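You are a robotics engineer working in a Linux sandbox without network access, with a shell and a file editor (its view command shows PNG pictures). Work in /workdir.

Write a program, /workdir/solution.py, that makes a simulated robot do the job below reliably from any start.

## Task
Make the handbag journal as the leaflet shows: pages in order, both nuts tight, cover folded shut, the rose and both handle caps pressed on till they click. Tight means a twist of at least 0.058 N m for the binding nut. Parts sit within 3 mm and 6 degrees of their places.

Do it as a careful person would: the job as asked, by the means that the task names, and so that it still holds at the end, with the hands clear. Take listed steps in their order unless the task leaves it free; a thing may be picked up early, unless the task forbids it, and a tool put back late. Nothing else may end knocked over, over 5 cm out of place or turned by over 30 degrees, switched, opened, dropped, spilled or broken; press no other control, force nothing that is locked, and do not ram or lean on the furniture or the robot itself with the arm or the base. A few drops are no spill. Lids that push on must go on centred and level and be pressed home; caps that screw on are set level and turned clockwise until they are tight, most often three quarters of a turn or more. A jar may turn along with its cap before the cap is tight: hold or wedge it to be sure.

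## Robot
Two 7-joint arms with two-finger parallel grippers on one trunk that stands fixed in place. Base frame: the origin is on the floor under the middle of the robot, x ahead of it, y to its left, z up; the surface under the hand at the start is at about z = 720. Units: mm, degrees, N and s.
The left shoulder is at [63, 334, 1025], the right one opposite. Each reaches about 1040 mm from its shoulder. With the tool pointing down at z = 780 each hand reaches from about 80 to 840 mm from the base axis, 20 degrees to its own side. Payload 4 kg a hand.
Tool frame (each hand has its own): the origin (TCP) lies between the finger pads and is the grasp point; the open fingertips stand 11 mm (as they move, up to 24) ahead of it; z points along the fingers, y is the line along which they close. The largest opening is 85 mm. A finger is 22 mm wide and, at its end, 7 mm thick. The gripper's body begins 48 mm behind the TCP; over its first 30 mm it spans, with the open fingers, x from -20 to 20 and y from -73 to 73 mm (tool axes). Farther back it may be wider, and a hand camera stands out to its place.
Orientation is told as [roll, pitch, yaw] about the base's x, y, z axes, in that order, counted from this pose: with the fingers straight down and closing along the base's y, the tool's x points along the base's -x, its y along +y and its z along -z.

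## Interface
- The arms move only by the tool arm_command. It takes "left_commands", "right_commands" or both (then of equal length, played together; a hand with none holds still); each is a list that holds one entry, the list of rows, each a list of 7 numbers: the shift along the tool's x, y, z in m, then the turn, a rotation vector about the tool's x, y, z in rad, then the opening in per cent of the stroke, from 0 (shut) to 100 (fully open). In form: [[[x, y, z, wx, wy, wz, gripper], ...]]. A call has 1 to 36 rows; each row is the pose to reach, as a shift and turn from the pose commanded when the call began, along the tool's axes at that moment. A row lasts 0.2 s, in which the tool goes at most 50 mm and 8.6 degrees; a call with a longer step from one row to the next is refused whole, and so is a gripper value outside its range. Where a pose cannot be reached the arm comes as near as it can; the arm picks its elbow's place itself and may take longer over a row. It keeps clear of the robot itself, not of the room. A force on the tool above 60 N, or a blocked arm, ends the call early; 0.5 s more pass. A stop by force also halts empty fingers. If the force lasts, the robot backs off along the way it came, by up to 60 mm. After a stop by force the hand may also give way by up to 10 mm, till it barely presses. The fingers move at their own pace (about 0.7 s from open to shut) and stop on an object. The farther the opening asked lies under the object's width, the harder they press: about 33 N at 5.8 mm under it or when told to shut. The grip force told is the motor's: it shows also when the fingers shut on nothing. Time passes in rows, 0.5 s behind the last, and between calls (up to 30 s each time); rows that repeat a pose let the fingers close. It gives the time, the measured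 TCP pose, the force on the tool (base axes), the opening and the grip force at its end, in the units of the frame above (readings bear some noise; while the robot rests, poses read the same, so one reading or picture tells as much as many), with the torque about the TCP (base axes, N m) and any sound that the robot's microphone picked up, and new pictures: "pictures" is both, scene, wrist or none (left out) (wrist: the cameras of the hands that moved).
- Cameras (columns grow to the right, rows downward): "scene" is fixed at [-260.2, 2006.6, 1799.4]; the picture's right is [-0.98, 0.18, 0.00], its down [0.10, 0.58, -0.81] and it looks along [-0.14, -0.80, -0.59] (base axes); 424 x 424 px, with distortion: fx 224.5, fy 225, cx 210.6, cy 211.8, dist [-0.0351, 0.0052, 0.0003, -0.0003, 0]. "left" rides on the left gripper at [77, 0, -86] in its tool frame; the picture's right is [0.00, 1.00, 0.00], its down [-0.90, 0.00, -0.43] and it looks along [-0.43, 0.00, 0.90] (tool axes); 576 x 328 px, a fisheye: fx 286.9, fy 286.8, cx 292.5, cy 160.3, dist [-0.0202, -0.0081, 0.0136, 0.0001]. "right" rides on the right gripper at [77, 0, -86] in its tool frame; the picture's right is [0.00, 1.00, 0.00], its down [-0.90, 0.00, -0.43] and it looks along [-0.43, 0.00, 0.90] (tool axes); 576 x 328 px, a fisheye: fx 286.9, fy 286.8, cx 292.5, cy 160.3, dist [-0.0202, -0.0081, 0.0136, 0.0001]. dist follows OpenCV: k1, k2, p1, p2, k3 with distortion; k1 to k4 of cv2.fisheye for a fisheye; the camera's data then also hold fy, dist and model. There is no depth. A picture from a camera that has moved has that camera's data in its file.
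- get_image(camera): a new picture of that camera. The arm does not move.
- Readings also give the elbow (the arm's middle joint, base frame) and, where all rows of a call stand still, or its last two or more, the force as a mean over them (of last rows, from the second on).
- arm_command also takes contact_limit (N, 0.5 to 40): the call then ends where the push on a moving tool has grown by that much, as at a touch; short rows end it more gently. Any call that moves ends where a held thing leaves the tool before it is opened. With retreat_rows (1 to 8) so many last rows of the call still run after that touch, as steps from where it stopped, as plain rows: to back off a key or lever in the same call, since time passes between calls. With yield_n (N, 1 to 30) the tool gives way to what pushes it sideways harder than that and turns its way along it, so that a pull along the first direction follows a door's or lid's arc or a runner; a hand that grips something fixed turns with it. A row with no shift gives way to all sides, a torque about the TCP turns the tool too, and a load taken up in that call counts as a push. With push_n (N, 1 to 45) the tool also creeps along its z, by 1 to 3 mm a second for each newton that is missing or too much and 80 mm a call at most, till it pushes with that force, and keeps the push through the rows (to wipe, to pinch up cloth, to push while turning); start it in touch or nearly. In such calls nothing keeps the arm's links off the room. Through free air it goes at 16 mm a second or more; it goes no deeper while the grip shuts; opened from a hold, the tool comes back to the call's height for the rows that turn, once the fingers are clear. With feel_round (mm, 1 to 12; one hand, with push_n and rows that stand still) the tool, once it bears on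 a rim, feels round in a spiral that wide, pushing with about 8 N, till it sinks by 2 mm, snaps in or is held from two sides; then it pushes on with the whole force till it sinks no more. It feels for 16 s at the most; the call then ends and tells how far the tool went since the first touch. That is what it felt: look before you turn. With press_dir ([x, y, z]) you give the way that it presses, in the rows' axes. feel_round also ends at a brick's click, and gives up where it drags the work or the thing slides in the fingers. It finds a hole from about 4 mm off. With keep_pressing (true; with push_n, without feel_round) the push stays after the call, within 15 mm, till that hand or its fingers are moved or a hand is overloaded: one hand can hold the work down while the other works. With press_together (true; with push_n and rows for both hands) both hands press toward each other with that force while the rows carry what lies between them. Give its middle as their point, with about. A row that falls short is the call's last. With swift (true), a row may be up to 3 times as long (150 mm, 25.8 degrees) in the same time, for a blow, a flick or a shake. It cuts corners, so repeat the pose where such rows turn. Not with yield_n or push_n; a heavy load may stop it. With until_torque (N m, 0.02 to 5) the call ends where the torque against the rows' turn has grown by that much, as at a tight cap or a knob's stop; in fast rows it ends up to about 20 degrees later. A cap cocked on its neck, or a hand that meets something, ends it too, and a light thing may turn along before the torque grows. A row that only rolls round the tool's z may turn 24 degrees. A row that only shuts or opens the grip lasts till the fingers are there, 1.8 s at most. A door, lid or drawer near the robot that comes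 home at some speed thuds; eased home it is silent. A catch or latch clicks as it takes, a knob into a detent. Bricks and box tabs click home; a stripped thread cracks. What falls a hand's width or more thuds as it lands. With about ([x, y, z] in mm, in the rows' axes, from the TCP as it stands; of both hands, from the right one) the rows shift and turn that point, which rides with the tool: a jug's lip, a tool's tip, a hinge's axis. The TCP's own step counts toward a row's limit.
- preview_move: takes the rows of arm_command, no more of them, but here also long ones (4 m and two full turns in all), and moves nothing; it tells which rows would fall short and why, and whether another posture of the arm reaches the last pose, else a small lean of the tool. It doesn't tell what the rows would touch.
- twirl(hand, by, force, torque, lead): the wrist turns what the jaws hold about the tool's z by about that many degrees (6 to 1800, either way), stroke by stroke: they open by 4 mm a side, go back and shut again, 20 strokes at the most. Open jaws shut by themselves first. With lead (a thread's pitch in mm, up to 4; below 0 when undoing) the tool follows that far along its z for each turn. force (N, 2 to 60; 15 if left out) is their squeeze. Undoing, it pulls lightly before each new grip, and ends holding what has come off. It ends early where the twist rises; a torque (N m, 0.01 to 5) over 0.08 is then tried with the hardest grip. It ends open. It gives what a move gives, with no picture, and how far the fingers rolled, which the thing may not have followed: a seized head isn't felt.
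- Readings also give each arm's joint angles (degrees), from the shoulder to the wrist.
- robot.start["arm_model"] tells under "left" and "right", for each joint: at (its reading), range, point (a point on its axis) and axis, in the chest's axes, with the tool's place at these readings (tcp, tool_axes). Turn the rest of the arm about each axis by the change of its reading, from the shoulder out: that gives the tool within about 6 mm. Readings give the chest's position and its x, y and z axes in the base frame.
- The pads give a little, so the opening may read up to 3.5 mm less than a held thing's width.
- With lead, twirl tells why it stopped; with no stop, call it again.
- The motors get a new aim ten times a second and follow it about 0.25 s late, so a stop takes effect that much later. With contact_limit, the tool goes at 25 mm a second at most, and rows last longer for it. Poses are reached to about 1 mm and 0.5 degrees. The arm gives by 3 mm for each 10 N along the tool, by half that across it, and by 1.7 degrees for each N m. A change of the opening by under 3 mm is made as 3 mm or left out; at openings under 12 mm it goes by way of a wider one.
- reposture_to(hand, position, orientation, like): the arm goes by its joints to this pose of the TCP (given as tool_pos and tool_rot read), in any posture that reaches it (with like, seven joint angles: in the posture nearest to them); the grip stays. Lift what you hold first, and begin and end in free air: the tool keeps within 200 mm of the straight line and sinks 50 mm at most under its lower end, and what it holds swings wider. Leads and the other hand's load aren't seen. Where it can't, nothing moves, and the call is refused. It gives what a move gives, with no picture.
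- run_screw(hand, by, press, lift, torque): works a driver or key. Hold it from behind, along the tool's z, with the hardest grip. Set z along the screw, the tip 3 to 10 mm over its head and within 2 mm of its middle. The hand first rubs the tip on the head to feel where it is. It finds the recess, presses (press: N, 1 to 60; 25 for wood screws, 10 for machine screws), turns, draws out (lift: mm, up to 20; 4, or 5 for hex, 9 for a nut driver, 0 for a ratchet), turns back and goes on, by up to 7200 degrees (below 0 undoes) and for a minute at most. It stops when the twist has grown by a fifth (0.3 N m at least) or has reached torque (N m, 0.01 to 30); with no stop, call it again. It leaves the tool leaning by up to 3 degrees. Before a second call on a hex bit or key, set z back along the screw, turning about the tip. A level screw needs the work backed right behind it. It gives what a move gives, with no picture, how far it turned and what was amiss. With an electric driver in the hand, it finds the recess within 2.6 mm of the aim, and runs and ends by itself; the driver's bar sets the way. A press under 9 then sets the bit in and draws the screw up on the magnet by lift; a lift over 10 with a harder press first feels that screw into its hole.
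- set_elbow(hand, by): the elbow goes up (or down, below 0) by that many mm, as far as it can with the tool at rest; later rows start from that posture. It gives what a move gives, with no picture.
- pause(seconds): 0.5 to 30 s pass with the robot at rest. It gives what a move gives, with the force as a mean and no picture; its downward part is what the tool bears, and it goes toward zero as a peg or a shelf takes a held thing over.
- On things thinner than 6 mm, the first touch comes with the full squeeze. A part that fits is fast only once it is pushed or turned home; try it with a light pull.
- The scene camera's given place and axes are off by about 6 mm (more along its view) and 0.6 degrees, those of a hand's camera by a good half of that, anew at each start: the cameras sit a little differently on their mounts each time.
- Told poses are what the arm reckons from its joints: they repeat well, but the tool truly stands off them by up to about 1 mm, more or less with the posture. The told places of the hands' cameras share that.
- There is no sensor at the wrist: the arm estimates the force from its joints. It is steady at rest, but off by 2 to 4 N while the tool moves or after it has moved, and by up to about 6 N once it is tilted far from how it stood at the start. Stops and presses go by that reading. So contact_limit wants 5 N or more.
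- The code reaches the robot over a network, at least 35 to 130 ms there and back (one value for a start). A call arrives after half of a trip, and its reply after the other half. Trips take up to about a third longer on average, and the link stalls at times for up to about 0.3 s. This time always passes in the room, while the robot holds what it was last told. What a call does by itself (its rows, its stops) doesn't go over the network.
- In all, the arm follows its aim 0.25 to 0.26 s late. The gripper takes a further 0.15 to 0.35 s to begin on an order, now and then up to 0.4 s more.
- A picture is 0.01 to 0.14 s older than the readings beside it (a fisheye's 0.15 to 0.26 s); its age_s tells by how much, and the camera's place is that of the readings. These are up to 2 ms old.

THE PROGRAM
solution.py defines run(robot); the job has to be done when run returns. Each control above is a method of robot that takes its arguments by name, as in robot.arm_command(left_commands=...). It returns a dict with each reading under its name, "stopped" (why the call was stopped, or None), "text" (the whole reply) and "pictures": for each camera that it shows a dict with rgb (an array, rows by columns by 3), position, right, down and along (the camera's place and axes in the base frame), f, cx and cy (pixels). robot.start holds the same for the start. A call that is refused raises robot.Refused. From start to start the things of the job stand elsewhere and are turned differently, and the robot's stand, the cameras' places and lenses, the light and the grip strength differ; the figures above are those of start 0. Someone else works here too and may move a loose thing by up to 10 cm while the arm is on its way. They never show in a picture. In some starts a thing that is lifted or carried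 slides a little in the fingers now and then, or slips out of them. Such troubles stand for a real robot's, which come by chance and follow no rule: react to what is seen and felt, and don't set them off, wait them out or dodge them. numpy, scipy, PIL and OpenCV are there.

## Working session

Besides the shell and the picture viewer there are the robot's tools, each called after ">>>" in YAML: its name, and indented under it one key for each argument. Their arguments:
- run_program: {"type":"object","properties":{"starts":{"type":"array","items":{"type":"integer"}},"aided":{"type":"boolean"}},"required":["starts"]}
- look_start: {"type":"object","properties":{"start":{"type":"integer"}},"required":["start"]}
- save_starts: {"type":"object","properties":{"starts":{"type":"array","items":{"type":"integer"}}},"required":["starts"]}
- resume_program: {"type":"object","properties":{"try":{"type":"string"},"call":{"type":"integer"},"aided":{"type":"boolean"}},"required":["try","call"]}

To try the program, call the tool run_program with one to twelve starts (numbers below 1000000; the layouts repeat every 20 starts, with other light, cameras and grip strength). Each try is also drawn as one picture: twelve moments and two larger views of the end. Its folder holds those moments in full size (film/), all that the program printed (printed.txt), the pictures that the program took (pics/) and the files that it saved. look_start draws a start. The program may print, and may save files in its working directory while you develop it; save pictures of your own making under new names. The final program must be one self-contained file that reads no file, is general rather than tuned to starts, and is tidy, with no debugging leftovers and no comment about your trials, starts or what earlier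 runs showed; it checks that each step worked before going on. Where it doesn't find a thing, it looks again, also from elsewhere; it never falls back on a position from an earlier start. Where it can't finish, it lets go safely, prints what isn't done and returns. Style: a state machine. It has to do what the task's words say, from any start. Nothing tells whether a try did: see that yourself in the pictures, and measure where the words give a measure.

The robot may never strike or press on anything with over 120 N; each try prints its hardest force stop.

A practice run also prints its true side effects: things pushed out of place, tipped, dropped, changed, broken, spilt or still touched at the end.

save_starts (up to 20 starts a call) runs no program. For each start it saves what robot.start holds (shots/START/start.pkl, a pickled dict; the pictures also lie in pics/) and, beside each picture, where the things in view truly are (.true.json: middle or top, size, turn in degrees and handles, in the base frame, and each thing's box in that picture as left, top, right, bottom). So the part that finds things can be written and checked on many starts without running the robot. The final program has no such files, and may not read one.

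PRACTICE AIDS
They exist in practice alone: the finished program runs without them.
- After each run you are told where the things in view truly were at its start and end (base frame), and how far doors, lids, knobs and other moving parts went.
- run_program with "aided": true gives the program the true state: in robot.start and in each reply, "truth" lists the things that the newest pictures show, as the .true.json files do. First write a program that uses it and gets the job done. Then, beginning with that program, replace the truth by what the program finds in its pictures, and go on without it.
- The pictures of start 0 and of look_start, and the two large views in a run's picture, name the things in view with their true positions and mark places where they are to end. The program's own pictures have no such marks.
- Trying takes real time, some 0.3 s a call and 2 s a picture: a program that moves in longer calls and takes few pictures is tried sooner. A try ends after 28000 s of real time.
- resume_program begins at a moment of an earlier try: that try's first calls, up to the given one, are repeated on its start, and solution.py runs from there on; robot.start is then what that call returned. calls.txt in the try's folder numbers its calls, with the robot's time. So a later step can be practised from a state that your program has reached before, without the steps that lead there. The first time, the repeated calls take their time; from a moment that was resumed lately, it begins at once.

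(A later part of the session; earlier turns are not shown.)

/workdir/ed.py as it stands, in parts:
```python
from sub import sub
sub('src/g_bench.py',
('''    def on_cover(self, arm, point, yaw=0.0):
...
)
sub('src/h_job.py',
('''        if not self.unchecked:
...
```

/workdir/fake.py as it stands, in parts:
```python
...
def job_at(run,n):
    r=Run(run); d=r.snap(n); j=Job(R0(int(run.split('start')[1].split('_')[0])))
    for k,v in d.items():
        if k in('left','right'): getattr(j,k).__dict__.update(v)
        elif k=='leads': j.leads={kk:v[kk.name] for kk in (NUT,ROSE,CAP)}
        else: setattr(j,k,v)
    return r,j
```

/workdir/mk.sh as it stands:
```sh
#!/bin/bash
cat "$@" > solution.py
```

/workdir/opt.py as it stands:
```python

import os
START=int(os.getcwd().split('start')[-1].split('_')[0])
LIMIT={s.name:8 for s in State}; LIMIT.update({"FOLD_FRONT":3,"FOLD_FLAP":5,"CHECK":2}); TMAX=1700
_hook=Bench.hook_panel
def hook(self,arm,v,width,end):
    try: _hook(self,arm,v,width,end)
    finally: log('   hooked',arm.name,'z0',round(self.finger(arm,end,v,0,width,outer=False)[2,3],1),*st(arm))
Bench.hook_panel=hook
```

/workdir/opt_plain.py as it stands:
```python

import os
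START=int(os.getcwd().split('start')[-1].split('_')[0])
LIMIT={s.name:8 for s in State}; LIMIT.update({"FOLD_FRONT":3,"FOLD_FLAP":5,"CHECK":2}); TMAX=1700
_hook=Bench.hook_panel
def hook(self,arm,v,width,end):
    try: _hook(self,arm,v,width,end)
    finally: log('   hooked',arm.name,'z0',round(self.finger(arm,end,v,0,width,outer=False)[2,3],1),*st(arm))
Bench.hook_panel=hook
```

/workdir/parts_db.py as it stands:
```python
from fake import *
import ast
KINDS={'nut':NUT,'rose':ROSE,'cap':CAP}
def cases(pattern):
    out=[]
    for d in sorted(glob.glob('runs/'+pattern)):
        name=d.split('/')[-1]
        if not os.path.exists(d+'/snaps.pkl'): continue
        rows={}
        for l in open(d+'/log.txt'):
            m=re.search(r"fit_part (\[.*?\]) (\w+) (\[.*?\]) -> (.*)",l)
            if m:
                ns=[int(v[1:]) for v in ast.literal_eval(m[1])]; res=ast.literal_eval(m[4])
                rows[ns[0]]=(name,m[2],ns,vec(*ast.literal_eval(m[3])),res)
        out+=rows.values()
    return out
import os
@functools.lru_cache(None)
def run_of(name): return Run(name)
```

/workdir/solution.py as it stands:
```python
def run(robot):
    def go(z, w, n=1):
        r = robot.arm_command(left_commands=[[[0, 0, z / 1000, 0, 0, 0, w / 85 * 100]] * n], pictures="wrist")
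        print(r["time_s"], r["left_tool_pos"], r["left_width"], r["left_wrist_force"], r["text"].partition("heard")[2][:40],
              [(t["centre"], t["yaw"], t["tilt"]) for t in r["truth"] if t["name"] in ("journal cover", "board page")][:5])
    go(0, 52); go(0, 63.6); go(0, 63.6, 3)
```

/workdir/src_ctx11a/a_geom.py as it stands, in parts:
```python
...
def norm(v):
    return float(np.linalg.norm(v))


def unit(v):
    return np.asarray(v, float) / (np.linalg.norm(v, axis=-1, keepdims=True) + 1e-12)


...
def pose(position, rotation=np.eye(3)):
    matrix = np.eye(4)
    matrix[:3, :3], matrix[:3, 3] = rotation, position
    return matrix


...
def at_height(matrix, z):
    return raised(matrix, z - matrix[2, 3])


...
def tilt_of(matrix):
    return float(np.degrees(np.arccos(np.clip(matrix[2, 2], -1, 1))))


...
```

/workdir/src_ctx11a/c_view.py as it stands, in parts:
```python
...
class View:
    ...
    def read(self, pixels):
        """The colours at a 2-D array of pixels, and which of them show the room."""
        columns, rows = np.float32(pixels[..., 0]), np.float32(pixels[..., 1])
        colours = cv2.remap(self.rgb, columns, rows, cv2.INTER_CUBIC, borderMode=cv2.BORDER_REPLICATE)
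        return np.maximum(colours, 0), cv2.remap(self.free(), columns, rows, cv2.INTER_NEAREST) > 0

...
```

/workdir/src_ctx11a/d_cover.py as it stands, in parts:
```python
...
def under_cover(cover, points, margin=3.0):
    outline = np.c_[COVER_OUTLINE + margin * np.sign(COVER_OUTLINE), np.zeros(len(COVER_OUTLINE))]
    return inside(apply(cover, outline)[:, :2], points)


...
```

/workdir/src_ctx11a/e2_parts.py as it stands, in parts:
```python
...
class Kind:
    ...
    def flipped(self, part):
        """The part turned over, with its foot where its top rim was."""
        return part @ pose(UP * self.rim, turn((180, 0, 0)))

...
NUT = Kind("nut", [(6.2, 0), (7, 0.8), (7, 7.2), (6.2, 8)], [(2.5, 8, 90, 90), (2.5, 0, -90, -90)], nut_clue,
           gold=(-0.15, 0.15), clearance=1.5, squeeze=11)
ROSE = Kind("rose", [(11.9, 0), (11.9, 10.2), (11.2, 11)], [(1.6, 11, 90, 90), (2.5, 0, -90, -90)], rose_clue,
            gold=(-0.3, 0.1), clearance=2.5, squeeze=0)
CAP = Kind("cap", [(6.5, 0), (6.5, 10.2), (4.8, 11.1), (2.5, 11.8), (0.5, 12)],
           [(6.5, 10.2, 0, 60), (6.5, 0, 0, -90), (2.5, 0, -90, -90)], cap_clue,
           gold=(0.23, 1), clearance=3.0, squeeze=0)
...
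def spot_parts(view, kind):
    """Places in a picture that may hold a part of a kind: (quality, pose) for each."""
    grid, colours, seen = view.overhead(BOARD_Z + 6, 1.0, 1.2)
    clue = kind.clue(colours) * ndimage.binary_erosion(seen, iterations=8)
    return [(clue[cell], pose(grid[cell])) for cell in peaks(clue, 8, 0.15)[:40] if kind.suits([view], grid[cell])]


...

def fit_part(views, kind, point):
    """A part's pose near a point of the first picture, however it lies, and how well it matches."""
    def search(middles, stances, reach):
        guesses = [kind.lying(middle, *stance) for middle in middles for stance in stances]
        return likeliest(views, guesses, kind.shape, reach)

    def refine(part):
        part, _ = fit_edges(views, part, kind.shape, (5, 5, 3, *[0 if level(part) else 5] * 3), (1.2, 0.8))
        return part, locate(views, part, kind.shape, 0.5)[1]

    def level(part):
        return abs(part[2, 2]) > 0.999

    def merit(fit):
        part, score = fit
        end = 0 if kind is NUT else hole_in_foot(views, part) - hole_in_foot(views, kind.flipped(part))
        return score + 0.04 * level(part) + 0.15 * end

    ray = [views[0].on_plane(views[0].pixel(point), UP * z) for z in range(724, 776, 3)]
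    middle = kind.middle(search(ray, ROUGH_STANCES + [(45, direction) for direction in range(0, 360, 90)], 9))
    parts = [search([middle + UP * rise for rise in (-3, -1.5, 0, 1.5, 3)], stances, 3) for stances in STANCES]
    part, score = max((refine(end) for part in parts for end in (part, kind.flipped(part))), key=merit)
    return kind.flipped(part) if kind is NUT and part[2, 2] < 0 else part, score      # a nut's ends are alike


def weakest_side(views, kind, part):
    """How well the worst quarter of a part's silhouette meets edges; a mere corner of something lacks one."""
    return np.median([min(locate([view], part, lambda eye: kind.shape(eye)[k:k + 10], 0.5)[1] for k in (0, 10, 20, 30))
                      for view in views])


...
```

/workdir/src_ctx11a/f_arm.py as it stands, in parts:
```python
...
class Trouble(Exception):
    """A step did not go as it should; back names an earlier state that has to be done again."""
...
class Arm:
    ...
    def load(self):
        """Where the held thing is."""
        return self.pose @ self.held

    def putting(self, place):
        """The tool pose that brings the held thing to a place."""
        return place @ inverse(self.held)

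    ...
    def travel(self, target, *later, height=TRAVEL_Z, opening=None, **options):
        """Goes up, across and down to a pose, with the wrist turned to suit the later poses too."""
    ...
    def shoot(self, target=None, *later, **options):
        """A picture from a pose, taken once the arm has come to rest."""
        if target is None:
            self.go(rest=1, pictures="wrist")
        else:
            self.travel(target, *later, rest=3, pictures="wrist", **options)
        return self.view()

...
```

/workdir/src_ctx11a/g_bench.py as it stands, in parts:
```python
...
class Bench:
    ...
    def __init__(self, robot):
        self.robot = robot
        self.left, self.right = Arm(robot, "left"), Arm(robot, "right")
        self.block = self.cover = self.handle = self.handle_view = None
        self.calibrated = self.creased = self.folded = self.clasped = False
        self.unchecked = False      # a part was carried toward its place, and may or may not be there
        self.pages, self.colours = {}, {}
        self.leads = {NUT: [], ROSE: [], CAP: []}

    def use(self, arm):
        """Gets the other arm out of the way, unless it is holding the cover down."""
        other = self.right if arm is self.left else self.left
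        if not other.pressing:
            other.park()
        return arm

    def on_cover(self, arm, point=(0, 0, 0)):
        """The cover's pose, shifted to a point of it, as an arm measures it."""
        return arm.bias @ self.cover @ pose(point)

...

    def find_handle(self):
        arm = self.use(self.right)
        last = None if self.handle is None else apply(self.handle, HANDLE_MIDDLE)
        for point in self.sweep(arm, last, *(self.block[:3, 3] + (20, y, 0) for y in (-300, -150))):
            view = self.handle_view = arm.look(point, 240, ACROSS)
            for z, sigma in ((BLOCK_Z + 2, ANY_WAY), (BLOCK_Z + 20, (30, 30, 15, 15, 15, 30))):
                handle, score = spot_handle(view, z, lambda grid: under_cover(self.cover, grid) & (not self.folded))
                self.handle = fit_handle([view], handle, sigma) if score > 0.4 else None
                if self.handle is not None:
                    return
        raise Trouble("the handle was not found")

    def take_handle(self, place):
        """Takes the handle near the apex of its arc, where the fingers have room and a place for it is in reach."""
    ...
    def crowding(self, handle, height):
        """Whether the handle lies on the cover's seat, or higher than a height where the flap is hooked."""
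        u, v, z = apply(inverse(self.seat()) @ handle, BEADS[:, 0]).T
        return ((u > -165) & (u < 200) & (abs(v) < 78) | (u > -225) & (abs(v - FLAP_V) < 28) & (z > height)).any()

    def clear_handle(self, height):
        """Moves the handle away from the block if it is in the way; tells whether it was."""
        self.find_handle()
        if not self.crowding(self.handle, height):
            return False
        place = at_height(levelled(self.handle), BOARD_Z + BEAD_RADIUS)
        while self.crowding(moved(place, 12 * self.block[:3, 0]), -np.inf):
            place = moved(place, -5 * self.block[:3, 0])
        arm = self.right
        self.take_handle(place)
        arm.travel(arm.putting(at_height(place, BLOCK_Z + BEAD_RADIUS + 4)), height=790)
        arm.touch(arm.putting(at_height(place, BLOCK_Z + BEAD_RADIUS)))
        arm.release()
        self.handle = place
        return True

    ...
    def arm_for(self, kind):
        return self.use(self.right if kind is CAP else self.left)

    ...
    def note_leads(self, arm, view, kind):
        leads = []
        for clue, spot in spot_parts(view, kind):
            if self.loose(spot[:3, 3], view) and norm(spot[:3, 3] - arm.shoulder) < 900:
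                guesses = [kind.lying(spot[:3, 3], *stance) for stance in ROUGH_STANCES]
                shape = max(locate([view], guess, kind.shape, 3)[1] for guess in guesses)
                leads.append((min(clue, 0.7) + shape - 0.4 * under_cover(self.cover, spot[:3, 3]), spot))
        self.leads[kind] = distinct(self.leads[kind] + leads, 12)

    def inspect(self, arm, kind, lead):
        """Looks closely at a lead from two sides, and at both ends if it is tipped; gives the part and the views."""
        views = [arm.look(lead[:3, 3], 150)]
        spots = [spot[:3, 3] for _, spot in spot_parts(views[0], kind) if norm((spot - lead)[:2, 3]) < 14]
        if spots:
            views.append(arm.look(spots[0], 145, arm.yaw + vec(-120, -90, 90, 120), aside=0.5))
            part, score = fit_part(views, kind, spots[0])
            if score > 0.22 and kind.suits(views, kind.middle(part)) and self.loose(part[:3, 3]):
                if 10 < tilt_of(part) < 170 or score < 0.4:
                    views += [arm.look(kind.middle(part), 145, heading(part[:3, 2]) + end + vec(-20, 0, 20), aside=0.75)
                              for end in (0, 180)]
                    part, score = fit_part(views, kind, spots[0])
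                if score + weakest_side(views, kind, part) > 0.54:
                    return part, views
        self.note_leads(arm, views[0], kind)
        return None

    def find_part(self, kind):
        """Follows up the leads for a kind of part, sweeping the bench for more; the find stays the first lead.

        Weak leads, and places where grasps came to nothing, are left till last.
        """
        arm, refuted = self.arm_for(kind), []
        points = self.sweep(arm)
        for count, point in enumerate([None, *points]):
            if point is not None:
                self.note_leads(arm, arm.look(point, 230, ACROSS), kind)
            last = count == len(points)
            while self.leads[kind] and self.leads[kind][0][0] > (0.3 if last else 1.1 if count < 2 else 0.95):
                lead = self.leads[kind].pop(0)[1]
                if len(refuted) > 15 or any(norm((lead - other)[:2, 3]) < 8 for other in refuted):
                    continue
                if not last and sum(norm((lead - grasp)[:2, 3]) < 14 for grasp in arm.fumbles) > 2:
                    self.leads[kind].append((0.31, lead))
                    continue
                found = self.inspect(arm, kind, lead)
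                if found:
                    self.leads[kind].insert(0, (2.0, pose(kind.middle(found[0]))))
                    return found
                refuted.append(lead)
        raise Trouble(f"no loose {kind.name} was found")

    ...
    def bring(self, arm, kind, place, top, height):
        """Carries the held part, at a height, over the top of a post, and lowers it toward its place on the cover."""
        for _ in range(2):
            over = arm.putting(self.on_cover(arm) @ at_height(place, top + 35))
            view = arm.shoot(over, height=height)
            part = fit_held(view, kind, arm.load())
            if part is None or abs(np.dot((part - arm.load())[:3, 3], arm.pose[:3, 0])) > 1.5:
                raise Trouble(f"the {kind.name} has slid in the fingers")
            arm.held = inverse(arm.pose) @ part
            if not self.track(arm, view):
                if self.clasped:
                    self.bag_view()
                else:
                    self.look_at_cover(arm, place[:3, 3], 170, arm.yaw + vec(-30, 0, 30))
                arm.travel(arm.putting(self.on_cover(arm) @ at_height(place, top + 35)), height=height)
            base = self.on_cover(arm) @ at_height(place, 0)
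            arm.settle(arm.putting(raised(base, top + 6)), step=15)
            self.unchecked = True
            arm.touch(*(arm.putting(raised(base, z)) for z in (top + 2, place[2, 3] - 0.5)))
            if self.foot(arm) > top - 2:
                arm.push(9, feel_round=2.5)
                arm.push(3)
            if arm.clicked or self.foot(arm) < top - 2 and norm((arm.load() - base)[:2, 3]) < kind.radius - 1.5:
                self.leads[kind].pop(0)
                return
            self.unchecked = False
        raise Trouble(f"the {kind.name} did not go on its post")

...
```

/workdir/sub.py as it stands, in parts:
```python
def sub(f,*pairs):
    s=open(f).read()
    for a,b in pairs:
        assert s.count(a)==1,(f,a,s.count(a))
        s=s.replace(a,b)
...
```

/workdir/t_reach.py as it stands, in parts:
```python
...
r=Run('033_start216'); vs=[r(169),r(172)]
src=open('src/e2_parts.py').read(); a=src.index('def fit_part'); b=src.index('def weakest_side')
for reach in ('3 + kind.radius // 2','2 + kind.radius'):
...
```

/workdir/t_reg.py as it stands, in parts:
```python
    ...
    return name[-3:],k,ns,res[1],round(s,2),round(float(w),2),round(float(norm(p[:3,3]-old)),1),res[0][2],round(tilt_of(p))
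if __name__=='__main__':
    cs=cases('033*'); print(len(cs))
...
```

```bash
cd /workdir; cat > t_acc.py <<'E'
import glob,re,ast,json,sys
import numpy as np
for kind in ('cap','rose','nut'):
  rows=[]
  for d in sorted(glob.glob('runs/03[234]*')):
    if d.endswith('218'): continue
    L=open(d+'/log.txt').read().split('\n')
    for i,l in enumerate(L):
        if 'weakest_side' in l:
            j=max(k for k in range(i) if 'fit_part' in L[k]); m=re.search(r"fit_part (\[.*?\]) (\w+) (\[.*?\]) -> (.*)",L[j])
            if m[2]!=kind: continue
            res=ast.literal_eval(m[4]); w=float(l.split()[-1])
            nxt=' '.join(L[i+1:i+9]).split('fit_part')[0]
            ok='pick' in nxt
            rows.append((round(res[1]+w,2),res[1],w,res[0][2],'OK' if ok else 'fail' if 'locate' in nxt else '-',d[-3:],[int(x) for x in res[0][0]]))
  rows.sort()
  print(kind,len(rows)); 
  lim={'cap':0.8,'rose':0.9,'nut':0.75}[kind]
  print('; '.join(f"{a} ({b},{c}) t{t:.0f} {o} {s} {p}".replace(', ',',') for a,b,c,t,o,s,p in rows if 0.4<a<lim))
E
python3 t_acc.py
```

```text
cap 55
0.44 (0.28,0.16) t0 - 238 [514,-368,721]; 0.52 (0.3,0.22) t0 - 238 [513,-368,719]; 0.53 (0.3,0.23) t0 - 238 [512,-368,719]; 0.53 (0.31,0.22) t0 - 238 [513,-368,719]; 0.55 (0.31,0.24) t0 fail 238 [513,-368,719]; 0.68 (0.34,0.34) t88 OK 238 [514,-363,726]; 0.69 (0.45,0.24) t0 OK 215 [411,-419,719]; 0.73 (0.43,0.3) t0 OK 213 [321,-278,725]; 0.74 (0.42,0.32) t0 OK 212 [364,-304,725]; 0.75 (0.43,0.32) t0 OK 235 [411,-418,718]; 0.76 (0.43,0.33) t0 OK 230 [272,-324,726]; 0.79 (0.44,0.35) t0 OK 233 [319,-278,725]
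rose 49

nut 103
0.42 (0.23,0.19) t89 - 236 [621,-264,741]; 0.44 (0.26,0.18) t71 - 236 [614,-290,734]; 0.44 (0.27,0.17) t69 - 236 [653,-214,737]; 0.45 (0.25,0.2) t90 - 236 [662,-209,741]; 0.47 (0.24,0.23) t88 - 236 [673,-214,741]; 0.47 (0.24,0.23) t90 - 236 [651,-222,737]; 0.47 (0.27,0.2) t88 - 236 [657,-220,741]; 0.48 (0.23,0.25) t71 - 216 [682,-212,734]; 0.48 (0.25,0.23) t90 - 236 [631,-228,741]; 0.5 (0.26,0.24) t88 - 236 [665,-216,738]; 0.5 (0.28,0.22) t74 - 236 [657,-219,741]; 0.5 (0.3,0.2) t75 - 236 [613,-271,736]; 0.52 (0.23,0.29) t84 - 236 [615,-301,736]; 0.52 (0.26,0.26) t88 - 236 [662,-209,738]; 0.52 (0.27,0.25) t85 - 236 [613,-261,738]; 0.53 (0.27,0.26) t85 - 236 [642,-229,741]; 0.54 (0.3,0.24) t73 fail 236 [624,-239,737]; 0.57 (0.26,0.31) t88 fail 236 [636,-235,741]; 0.57 (0.27,0.3) t67 fail 236 [624,-237,741]; 0.58 (0.32,0.26) t88 OK 220 [385,278,732]; 0.59 (0.31,0.28) t89 fail 236 [656,-219,740]; 0.7 (0.44,0.26) t0 OK 212 [536,263,725]; 0.7 (0.44,0.26) t0 OK 241 [525,474,725]
```

```bash
cd /workdir; cat > t_lev.py <<'E'
from parts_db import *
from multiprocessing import Pool
src=open('src/e2_parts.py').read(); a=src.index('def fit_part'); b=src.index('def weakest_side')
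exec(src[a:b].replace('def fit_part','def all_fits').replace("    part, score = max((refine(end) for part in parts for end in (part, kind.flipped(part))), key=merit)\n","    return [(lambda f:(round(f[1],2),round(merit(f)-0.04*level(f[0]),2),round(tilt_of(f[0]))))(refine(end)) for part in parts for end in (part, kind.flipped(part))]\n"))
def one(c):
    name,k,ns,pt,res=c; r=run_of(name); vs=[r(n) for n in ns]
    return name[-3:],k,len(ns),res[1],res[0][2],all_fits(vs,KINDS[k],pt)
if __name__=='__main__':
    cs=[c for c in cases('03[34]*') if not c[0].endswith('218') and (c[1]=='cap' or c[1]=='nut' and 0.4<c[4][1]<0.5)]; print(len(cs))
    for s,k,n,sc,t,f in Pool(2).imap(one,cs):
        lv=max(x[1] for x in f[:2]); side=max(f[2:4],key=lambda x:x[1]); ob=max(f[4:],key=lambda x:x[1])
        if abs(lv-side[1])<0.12 or (ob[1]>lv-0.01 and ob[2]>8): print(s,k,n,sc,t,'level',lv,'side',side,'oblique',ob,flush=True)
E
timeout 570 python3 t_lev.py
```

```text
69
216 nut 4 0.43 39.8 level 0.22 side (0.27, np.float64(0.27), 90) oblique (0.43, np.float64(0.43), 140)
216 cap 4 0.18 84.4 level 0.09 side (0.17, np.float64(0.17), 84) oblique (0.13, np.float64(0.16), 68)
221 cap 2 0.54 0.0 level 0.58 side (0.37, np.float64(0.4), 85) oblique (0.54, np.float64(0.58), 13)
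233 cap 2 0.29 0.0 level 0.37 side (0.23, np.float64(0.23), 95) oblique (0.31, np.float64(0.37), 23)
235 nut 2 0.49 0.0 level 0.49 side (0.32, np.float64(0.32), 91) oblique (0.51, np.float64(0.51), 174)
236 nut 2 0.48 83.9 level 0.16 side (0.48, np.float64(0.48), 96) oblique (0.45, np.float64(0.45), 69)
236 nut 2 0.41 28.5 level 0.36 side (0.31, np.float64(0.31), 93) oblique (0.42, np.float64(0.42), 151)
236 nut 2 0.47 89.0 level 0.14 side (0.47, np.float64(0.47), 89) oblique (0.37, np.float64(0.37), 71)
236 nut 2 0.43 64.5 level 0.2 side (0.34, np.float64(0.34), 86) oblique (0.43, np.float64(0.43), 115)
236 nut 2 0.45 81.3 level 0.13 side (0.45, np.float64(0.45), 99) oblique (0.45, np.float64(0.45), 73)
238 cap 2 0.49 0.0 level 0.52 side (0.33, np.float64(0.36), 91) oblique (0.5, np.float64(0.52), 14)
238 cap 4 0.26 0.0 level 0.29 side (0.32, np.float64(0.32), 88) oblique (0.29, np.float64(0.32), 15)
238 cap 4 0.3 66.9 level 0.3 side (0.32, np.float64(0.36), 87) oblique (0.3, np.float64(0.38), 67)
238 cap 4 0.31 0.0 level 0.33 side (0.33, np.float64(0.37), 87) oblique (0.3, np.float64(0.31), 16)
238 cap 4 0.31 0.0 level 0.33 side (0.34, np.float64(0.37), 88) oblique (0.31, np.float64(0.32), 17)
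238 cap 4 0.3 0.0 level 0.32 side (0.33, np.float64(0.33), 85) oblique (0.27, np.float64(0.34), 44)
238 cap 4 0.3 0.0 level 0.32 side (0.33, np.float64(0.37), 86) oblique (0.29, np.float64(0.34), 18)
238 cap 4 0.28 0.0 level 0.3 side (0.29, np.float64(0.32), 91) oblique (0.27, np.float64(0.3), 21)
238 cap 4 0.34 87.5 level 0.31 side (0.34, np.float64(0.37), 88) oblique (0.29, np.float64(0.35), 19)
241 nut 2 0.44 0.0 level 0.44 side (0.28, np.float64(0.28), 86) oblique (0.44, np.float64(0.44), 10)
```

```bash
cd /workdir; python3 - <<'E'
from sub import sub
sub('src/e2_parts.py',
("        return score + 0.04 * level(part) + 0.15 * end\n",
 "        return score + 0.04 * (level(part) or abs(part[2, 2]) < 0.15) + 0.15 * end\n"))
sub('src/g_bench.py',
("""        self.leads = {NUT: [], ROSE: [], CAP: []}
""","""        self.leads = {NUT: [], ROSE: [], CAP: []}
        self.let_downs = {NUT: [], ROSE: [], CAP: []}      # leads that were followed up in vain
"""),
("""    def find_handle(self):
        arm = self.use(self.right)
""","""    def find_handle(self):
        \"\"\"Looks for the handle, at its last place first; tells whether it was found.\"\"\"
        arm = self.use(self.right)
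"""),
("""                if self.handle is not None:
                    return
        raise Trouble("the handle was not found")
""","""                if self.handle is not None:
                    return True
        return False
"""),
("""        self.find_handle()
        if not self.crowding(self.handle, height):
""","""        if not self.find_handle() or not self.crowding(self.handle, height):
"""),
("""        leads = []
        for clue, spot in spot_parts(view, kind):
""","""        \"\"\"Adds what a picture shows to the leads. Those far across the bench, or tried in vain, count for less.\"\"\"
        leads = []
        for clue, spot in spot_parts(view, kind):
"""),
("""                leads.append((min(clue, 0.7) + shape - 0.4 * under_cover(self.cover, spot[:3, 3]), spot))
""","""                doubt = (0.4 * under_cover(self.cover, spot[:3, 3])
                         + 0.3 * (arm.side * (self.block - spot)[1, 3] > 110)
                         + 0.1 * min(3, sum(norm((spot - old)[:2, 3]) < 10 for old in self.let_downs[kind])))
                leads.append((min(clue, 0.7) + shape - doubt, spot))
"""),
("""                if score + weakest_side(views, kind, part) > 0.54:
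                    return part, views
""","""                if score + weakest_side(views, kind, part) > (0.54 if kind is NUT else 0.45):
                    return part, views
        self.let_downs[kind].append(lead)
"""),
("""        \"\"\"Carries the held part, at a height, over the top of a post, and lowers it toward its place on the cover.\"\"\"
        for _ in range(2):
""","""        \"\"\"Carries the held part over the top of a post, and lowers it toward its place on the cover.

        It climbs on the way, and has a height once it is near the cover.
        \"\"\"
        away = (arm.aim - self.cover)[:3, 3] * (1, 1, 0)
        if norm(away) > 170:
            near = pose(self.cover[:3, 3] + 135 * unit(away), arm.putting(self.on_cover(arm) @ place)[:3, :3])
            arm.travel(at_height(near, height), height=arm.aim[2, 3] + BLOCK_Z + 14 - arm.load()[2, 3])
        for _ in range(2):
"""))
sub('src/h_job.py',
("""        self.find_handle()
        self.take_handle(seat)
""","""        if not self.find_handle():
            raise Trouble("the handle was not found")
        self.take_handle(seat)
"""))
E
grep -n "leads" tr.py res.py fake.py | cut -c1-200; sed -n 1,60p res.py
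```

```text
tr.py:49:_nl=Bench.note_leads
tr.py:50:def note_leads(self,arm,view,kind):
tr.py:54:    log('   leads',kind.name,S(view),[(round(float(q),2),int(p[0,3]),int(p[1,3])) for q,p in self.leads[kind][:6]])
tr.py:55:Bench.note_leads=note_leads
tr.py:71:    d={k:v for k,v in job.__dict__.items() if k not in('robot','left','right','leads','first_views','handle_view')}
tr.py:72:    d['leads']={k.name:v for k,v in job.leads.items()}
res.py:12:        elif k=='leads': self.leads={kk:v[kk.name] for kk in (NUT,ROSE,CAP)}
fake.py:10:        elif k=='leads': j.leads={kk:v[kk.name] for kk in (NUT,ROSE,CAP)}

RESUME=None
_init=Job.__init__
def init(self,robot):
    if RESUME is None: return _init(self,robot)
    class R0: start=pickle.load(open(f'/workdir/shots/{START%20}/start.pkl','rb'))
    _init(self,R0); self.robot=robot
    name,d=pickle.load(open(f'/workdir/runs/{RESUME[0]}/snaps.pkl','rb'))['snaps'][RESUME[1]]; Log.n=RESUME[1]
    for k,v in pickle.loads(d).items():
        if k in('left','right'):
            a=getattr(self,k); a.__dict__.update(v); a.robot=robot; a.read(robot.start)
        elif k=='leads': self.leads={kk:v[kk.name] for kk in (NUT,ROSE,CAP)}
        else: setattr(self,k,v)
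    Job.survey=lambda self: State[name]
Job.__init__=init
class Quit(BaseException): pass
LIMIT={}; SEEN=Counter(); TMAX=1700
_rec=Job.recover
def recover(self,everything=False):
    if not everything:
        st=SNAPS[max(SNAPS)][0]; SEEN[st]+=1
        if SEEN[st]>=LIMIT.get(st,3) or Log.t>TMAX: peek(self,'quit'); raise Quit
    _rec(self,everything)
Job.recover=recover
def peek(job,tag):
    for h in('left','right'):
        try: cv2.imwrite(f'peek_{Log.n:03d}_{tag}_{h}.jpg',np.asarray(job.robot.get_image(camera=h)['pictures'][h]['rgb'],np.uint8)[...,::-1])
        except Exception as e: log('peek',e)
def peeking(*names):
    for n in names:
        def mk(n,fn):
            def w(self,*a,**k):
                r=fn(self,*a,**k); log('  ',n,'done',st(self.left),st(self.right)); peek(self,n); return r
            return w
        setattr(Job,n,mk(n,getattr(Job,n)))
_run2=run
def run(robot):
    try: _run2(robot)
    except Quit: print('QUIT')
```

```bash
cd /workdir; python3 - <<'E'
from sub import sub
sub('src/g_bench.py',
("""        self.let_downs = {NUT: [], ROSE: [], CAP: []}      # leads that were followed up in vain
""","""        self.refuted = []           # leads that were followed up in vain
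"""),
("for old in self.let_downs[kind])))","for old in self.refuted)))"),
("        self.let_downs[kind].append(lead)\n","        self.refuted.append(lead)\n"),
("        arm, refuted = self.arm_for(kind), []\n","        arm, earlier = self.arm_for(kind), len(self.refuted)\n"),
("""                lead = self.leads[kind].pop(0)[1]
                if len(refuted) > 15""","""                lead, refuted = self.leads[kind].pop(0)[1], self.refuted[earlier:]
                if len(refuted) > 15"""),
("""                    return found
                refuted.append(lead)
""","""                    return found
"""),
("""        away = (arm.aim - self.cover)[:3, 3] * (1, 1, 0)
        if norm(away) > 170:
            near = pose(self.cover[:3, 3] + 135 * unit(away), arm.putting(self.on_cover(arm) @ place)[:3, :3])
            arm.travel(at_height(near, height), height=arm.aim[2, 3] + BLOCK_Z + 14 - arm.load()[2, 3])
        for _ in range(2):
            over = arm.putting(self.on_cover(arm) @ at_height(place, top + 35))
            view = arm.shoot(over, height=height)
""","""        def over():
            return arm.putting(self.on_cover(arm) @ at_height(place, top + 35))

        away = (arm.aim - self.cover)[:3, 3] * (1, 1, 0)
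        if norm(away) > 170:
            near = at_height(pose(self.cover[:3, 3] + 135 * unit(away), over()[:3, :3]), height)
            arm.travel(near, over(), height=arm.aim[2, 3] + BLOCK_Z + 14 - arm.load()[2, 3])
        for _ in range(2):
            view = arm.shoot(over(), height=height)
"""),
("                arm.travel(arm.putting(self.on_cover(arm) @ at_height(place, top + 35)), height=height)\n","                arm.travel(over(), height=height)\n"))
E
sed -n '/def note_leads/,/def take_part/p' src/g_bench.py; cat > t_leads2.py <<'E'
from fake import *
r,j=job_at('034_start236',143)
j.leads[NUT]=[]
for n in (121,122,145,146,147,148):
    j.note_leads(j.left,r(n),NUT); print(n,[(round(float(q),2),int(p[0,3]),int(p[1,3])) for q,p in j.leads[NUT][:6]])
E
python3 t_leads2.py
```

```text
    def note_leads(self, arm, view, kind):
        """Adds what a picture shows to the leads. Those far across the bench, or tried in vain, count for less."""
        leads = []
        for clue, spot in spot_parts(view, kind):
            if self.loose(spot[:3, 3], view) and norm(spot[:3, 3] - arm.shoulder) < 900:
                guesses = [kind.lying(spot[:3, 3], *stance) for stance in ROUGH_STANCES]
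                shape = max(locate([view], guess, kind.shape, 3)[1] for guess in guesses)
                doubt = (0.4 * under_cover(self.cover, spot[:3, 3])
                         + 0.3 * (arm.side * (self.block - spot)[1, 3] > 110)
                         + 0.1 * min(3, sum(norm((spot - old)[:2, 3]) < 10 for old in self.refuted)))
                leads.append((min(clue, 0.7) + shape - doubt, spot))
        self.leads[kind] = distinct(self.leads[kind] + leads, 12)

    def inspect(self, arm, kind, lead):
        """Looks closely at a lead from two sides, and at both ends if it is tipped; gives the part and the views."""
        views = [arm.look(lead[:3, 3], 150)]
        spots = [spot[:3, 3] for _, spot in spot_parts(views[0], kind) if norm((spot - lead)[:2, 3]) < 14]
        if spots:
            views.append(arm.look(spots[0], 145, arm.yaw + vec(-120, -90, 90, 120), aside=0.5))
            part, score = fit_part(views, kind, spots[0])
            if score > 0.22 and kind.suits(views, kind.middle(part)) and self.loose(part[:3, 3]):
                if 10 < tilt_of(part) < 170 or score < 0.4:
                    views += [arm.look(kind.middle(part), 145, heading(part[:3, 2]) + end + vec(-20, 0, 20), aside=0.75)
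                              for end in (0, 180)]
                    part, score = fit_part(views, kind, spots[0])
                if score + weakest_side(views, kind, part) > (0.54 if kind is NUT else 0.45):
                    return part, views
        self.refuted.append(lead)
        self.note_leads(arm, views[0], kind)
        return None

    def find_part(self, kind):
        """Follows up the leads for a kind of part, sweeping the bench for more; the find stays the first lead.

        Weak leads, and places where grasps came to nothing, are left till last.
        """
        arm, earlier = self.arm_for(kind), len(self.refuted)
        points = self.sweep(arm)
        for count, point in enumerate([None, *points]):
            if point is not None:
                self.note_leads(arm, arm.look(point, 230, ACROSS), kind)
            last = count == len(points)
            while self.leads[kind] and self.leads[kind][0][0] > (0.3 if last else 1.1 if count < 2 else 0.95):
                lead, refuted = self.leads[kind].pop(0)[1], self.refuted[earlier:]
                if len(refuted) > 15 or any(norm((lead - other)[:2, 3]) < 8 for other in refuted):
                    continue
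                if not last and sum(norm((lead - grasp)[:2, 3]) < 14 for grasp in arm.fumbles) > 2:
                    self.leads[kind].append((0.31, lead))
                    continue
                found = self.inspect(arm, kind, lead)
                if found:
                    self.leads[kind].insert(0, (2.0, pose(kind.middle(found[0]))))
                    return found
        raise Trouble(f"no loose {kind.name} was found")

    def take_part(self, arm, kind, part, views, grasp, *later):
121 [(0.83, 356, 351), (0.74, 444, 253), (0.61, 420, 100), (0.61, 462, 100), (0.58, 442, 227), (0.49, 400, 411)]
122 [(1.32, 591, 283), (0.83, 356, 351), (0.74, 444, 253), (0.73, 526, 175), (0.66, 662, 182), (0.61, 420, 100)]
145 [(1.32, 591, 283), (0.83, 356, 351), (0.74, 444, 253), (0.73, 526, 175), (0.72, 444, 227), (0.66, 662, 182)]
146 [(1.32, 591, 283), (0.83, 356, 351), (0.74, 444, 253), (0.73, 526, 175), (0.72, 444, 227), (0.66, 662, 182)]
147 [(1.32, 591, 283), (0.83, 356, 351), (0.74, 444, 253), (0.73, 326, 92), (0.73, 526, 175), (0.72, 444, 227)]
148 [(1.32, 591, 283), (0.83, 356, 351), (0.74, 444, 253), (0.73, 326, 92), (0.73, 526, 175), (0.72, 444, 227)]
```

```bash
cd /workdir; cp opt_plain.py opt.py; ./mk.sh src/[a-z]*.py tr.py res.py opt.py; python3 -c "import ast;ast.parse(open('solution.py').read())"; awk 'length>120' src/*.py; rm -rf src_ctx11b; cp -r src src_ctx11b
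```

```text
(no output)
```

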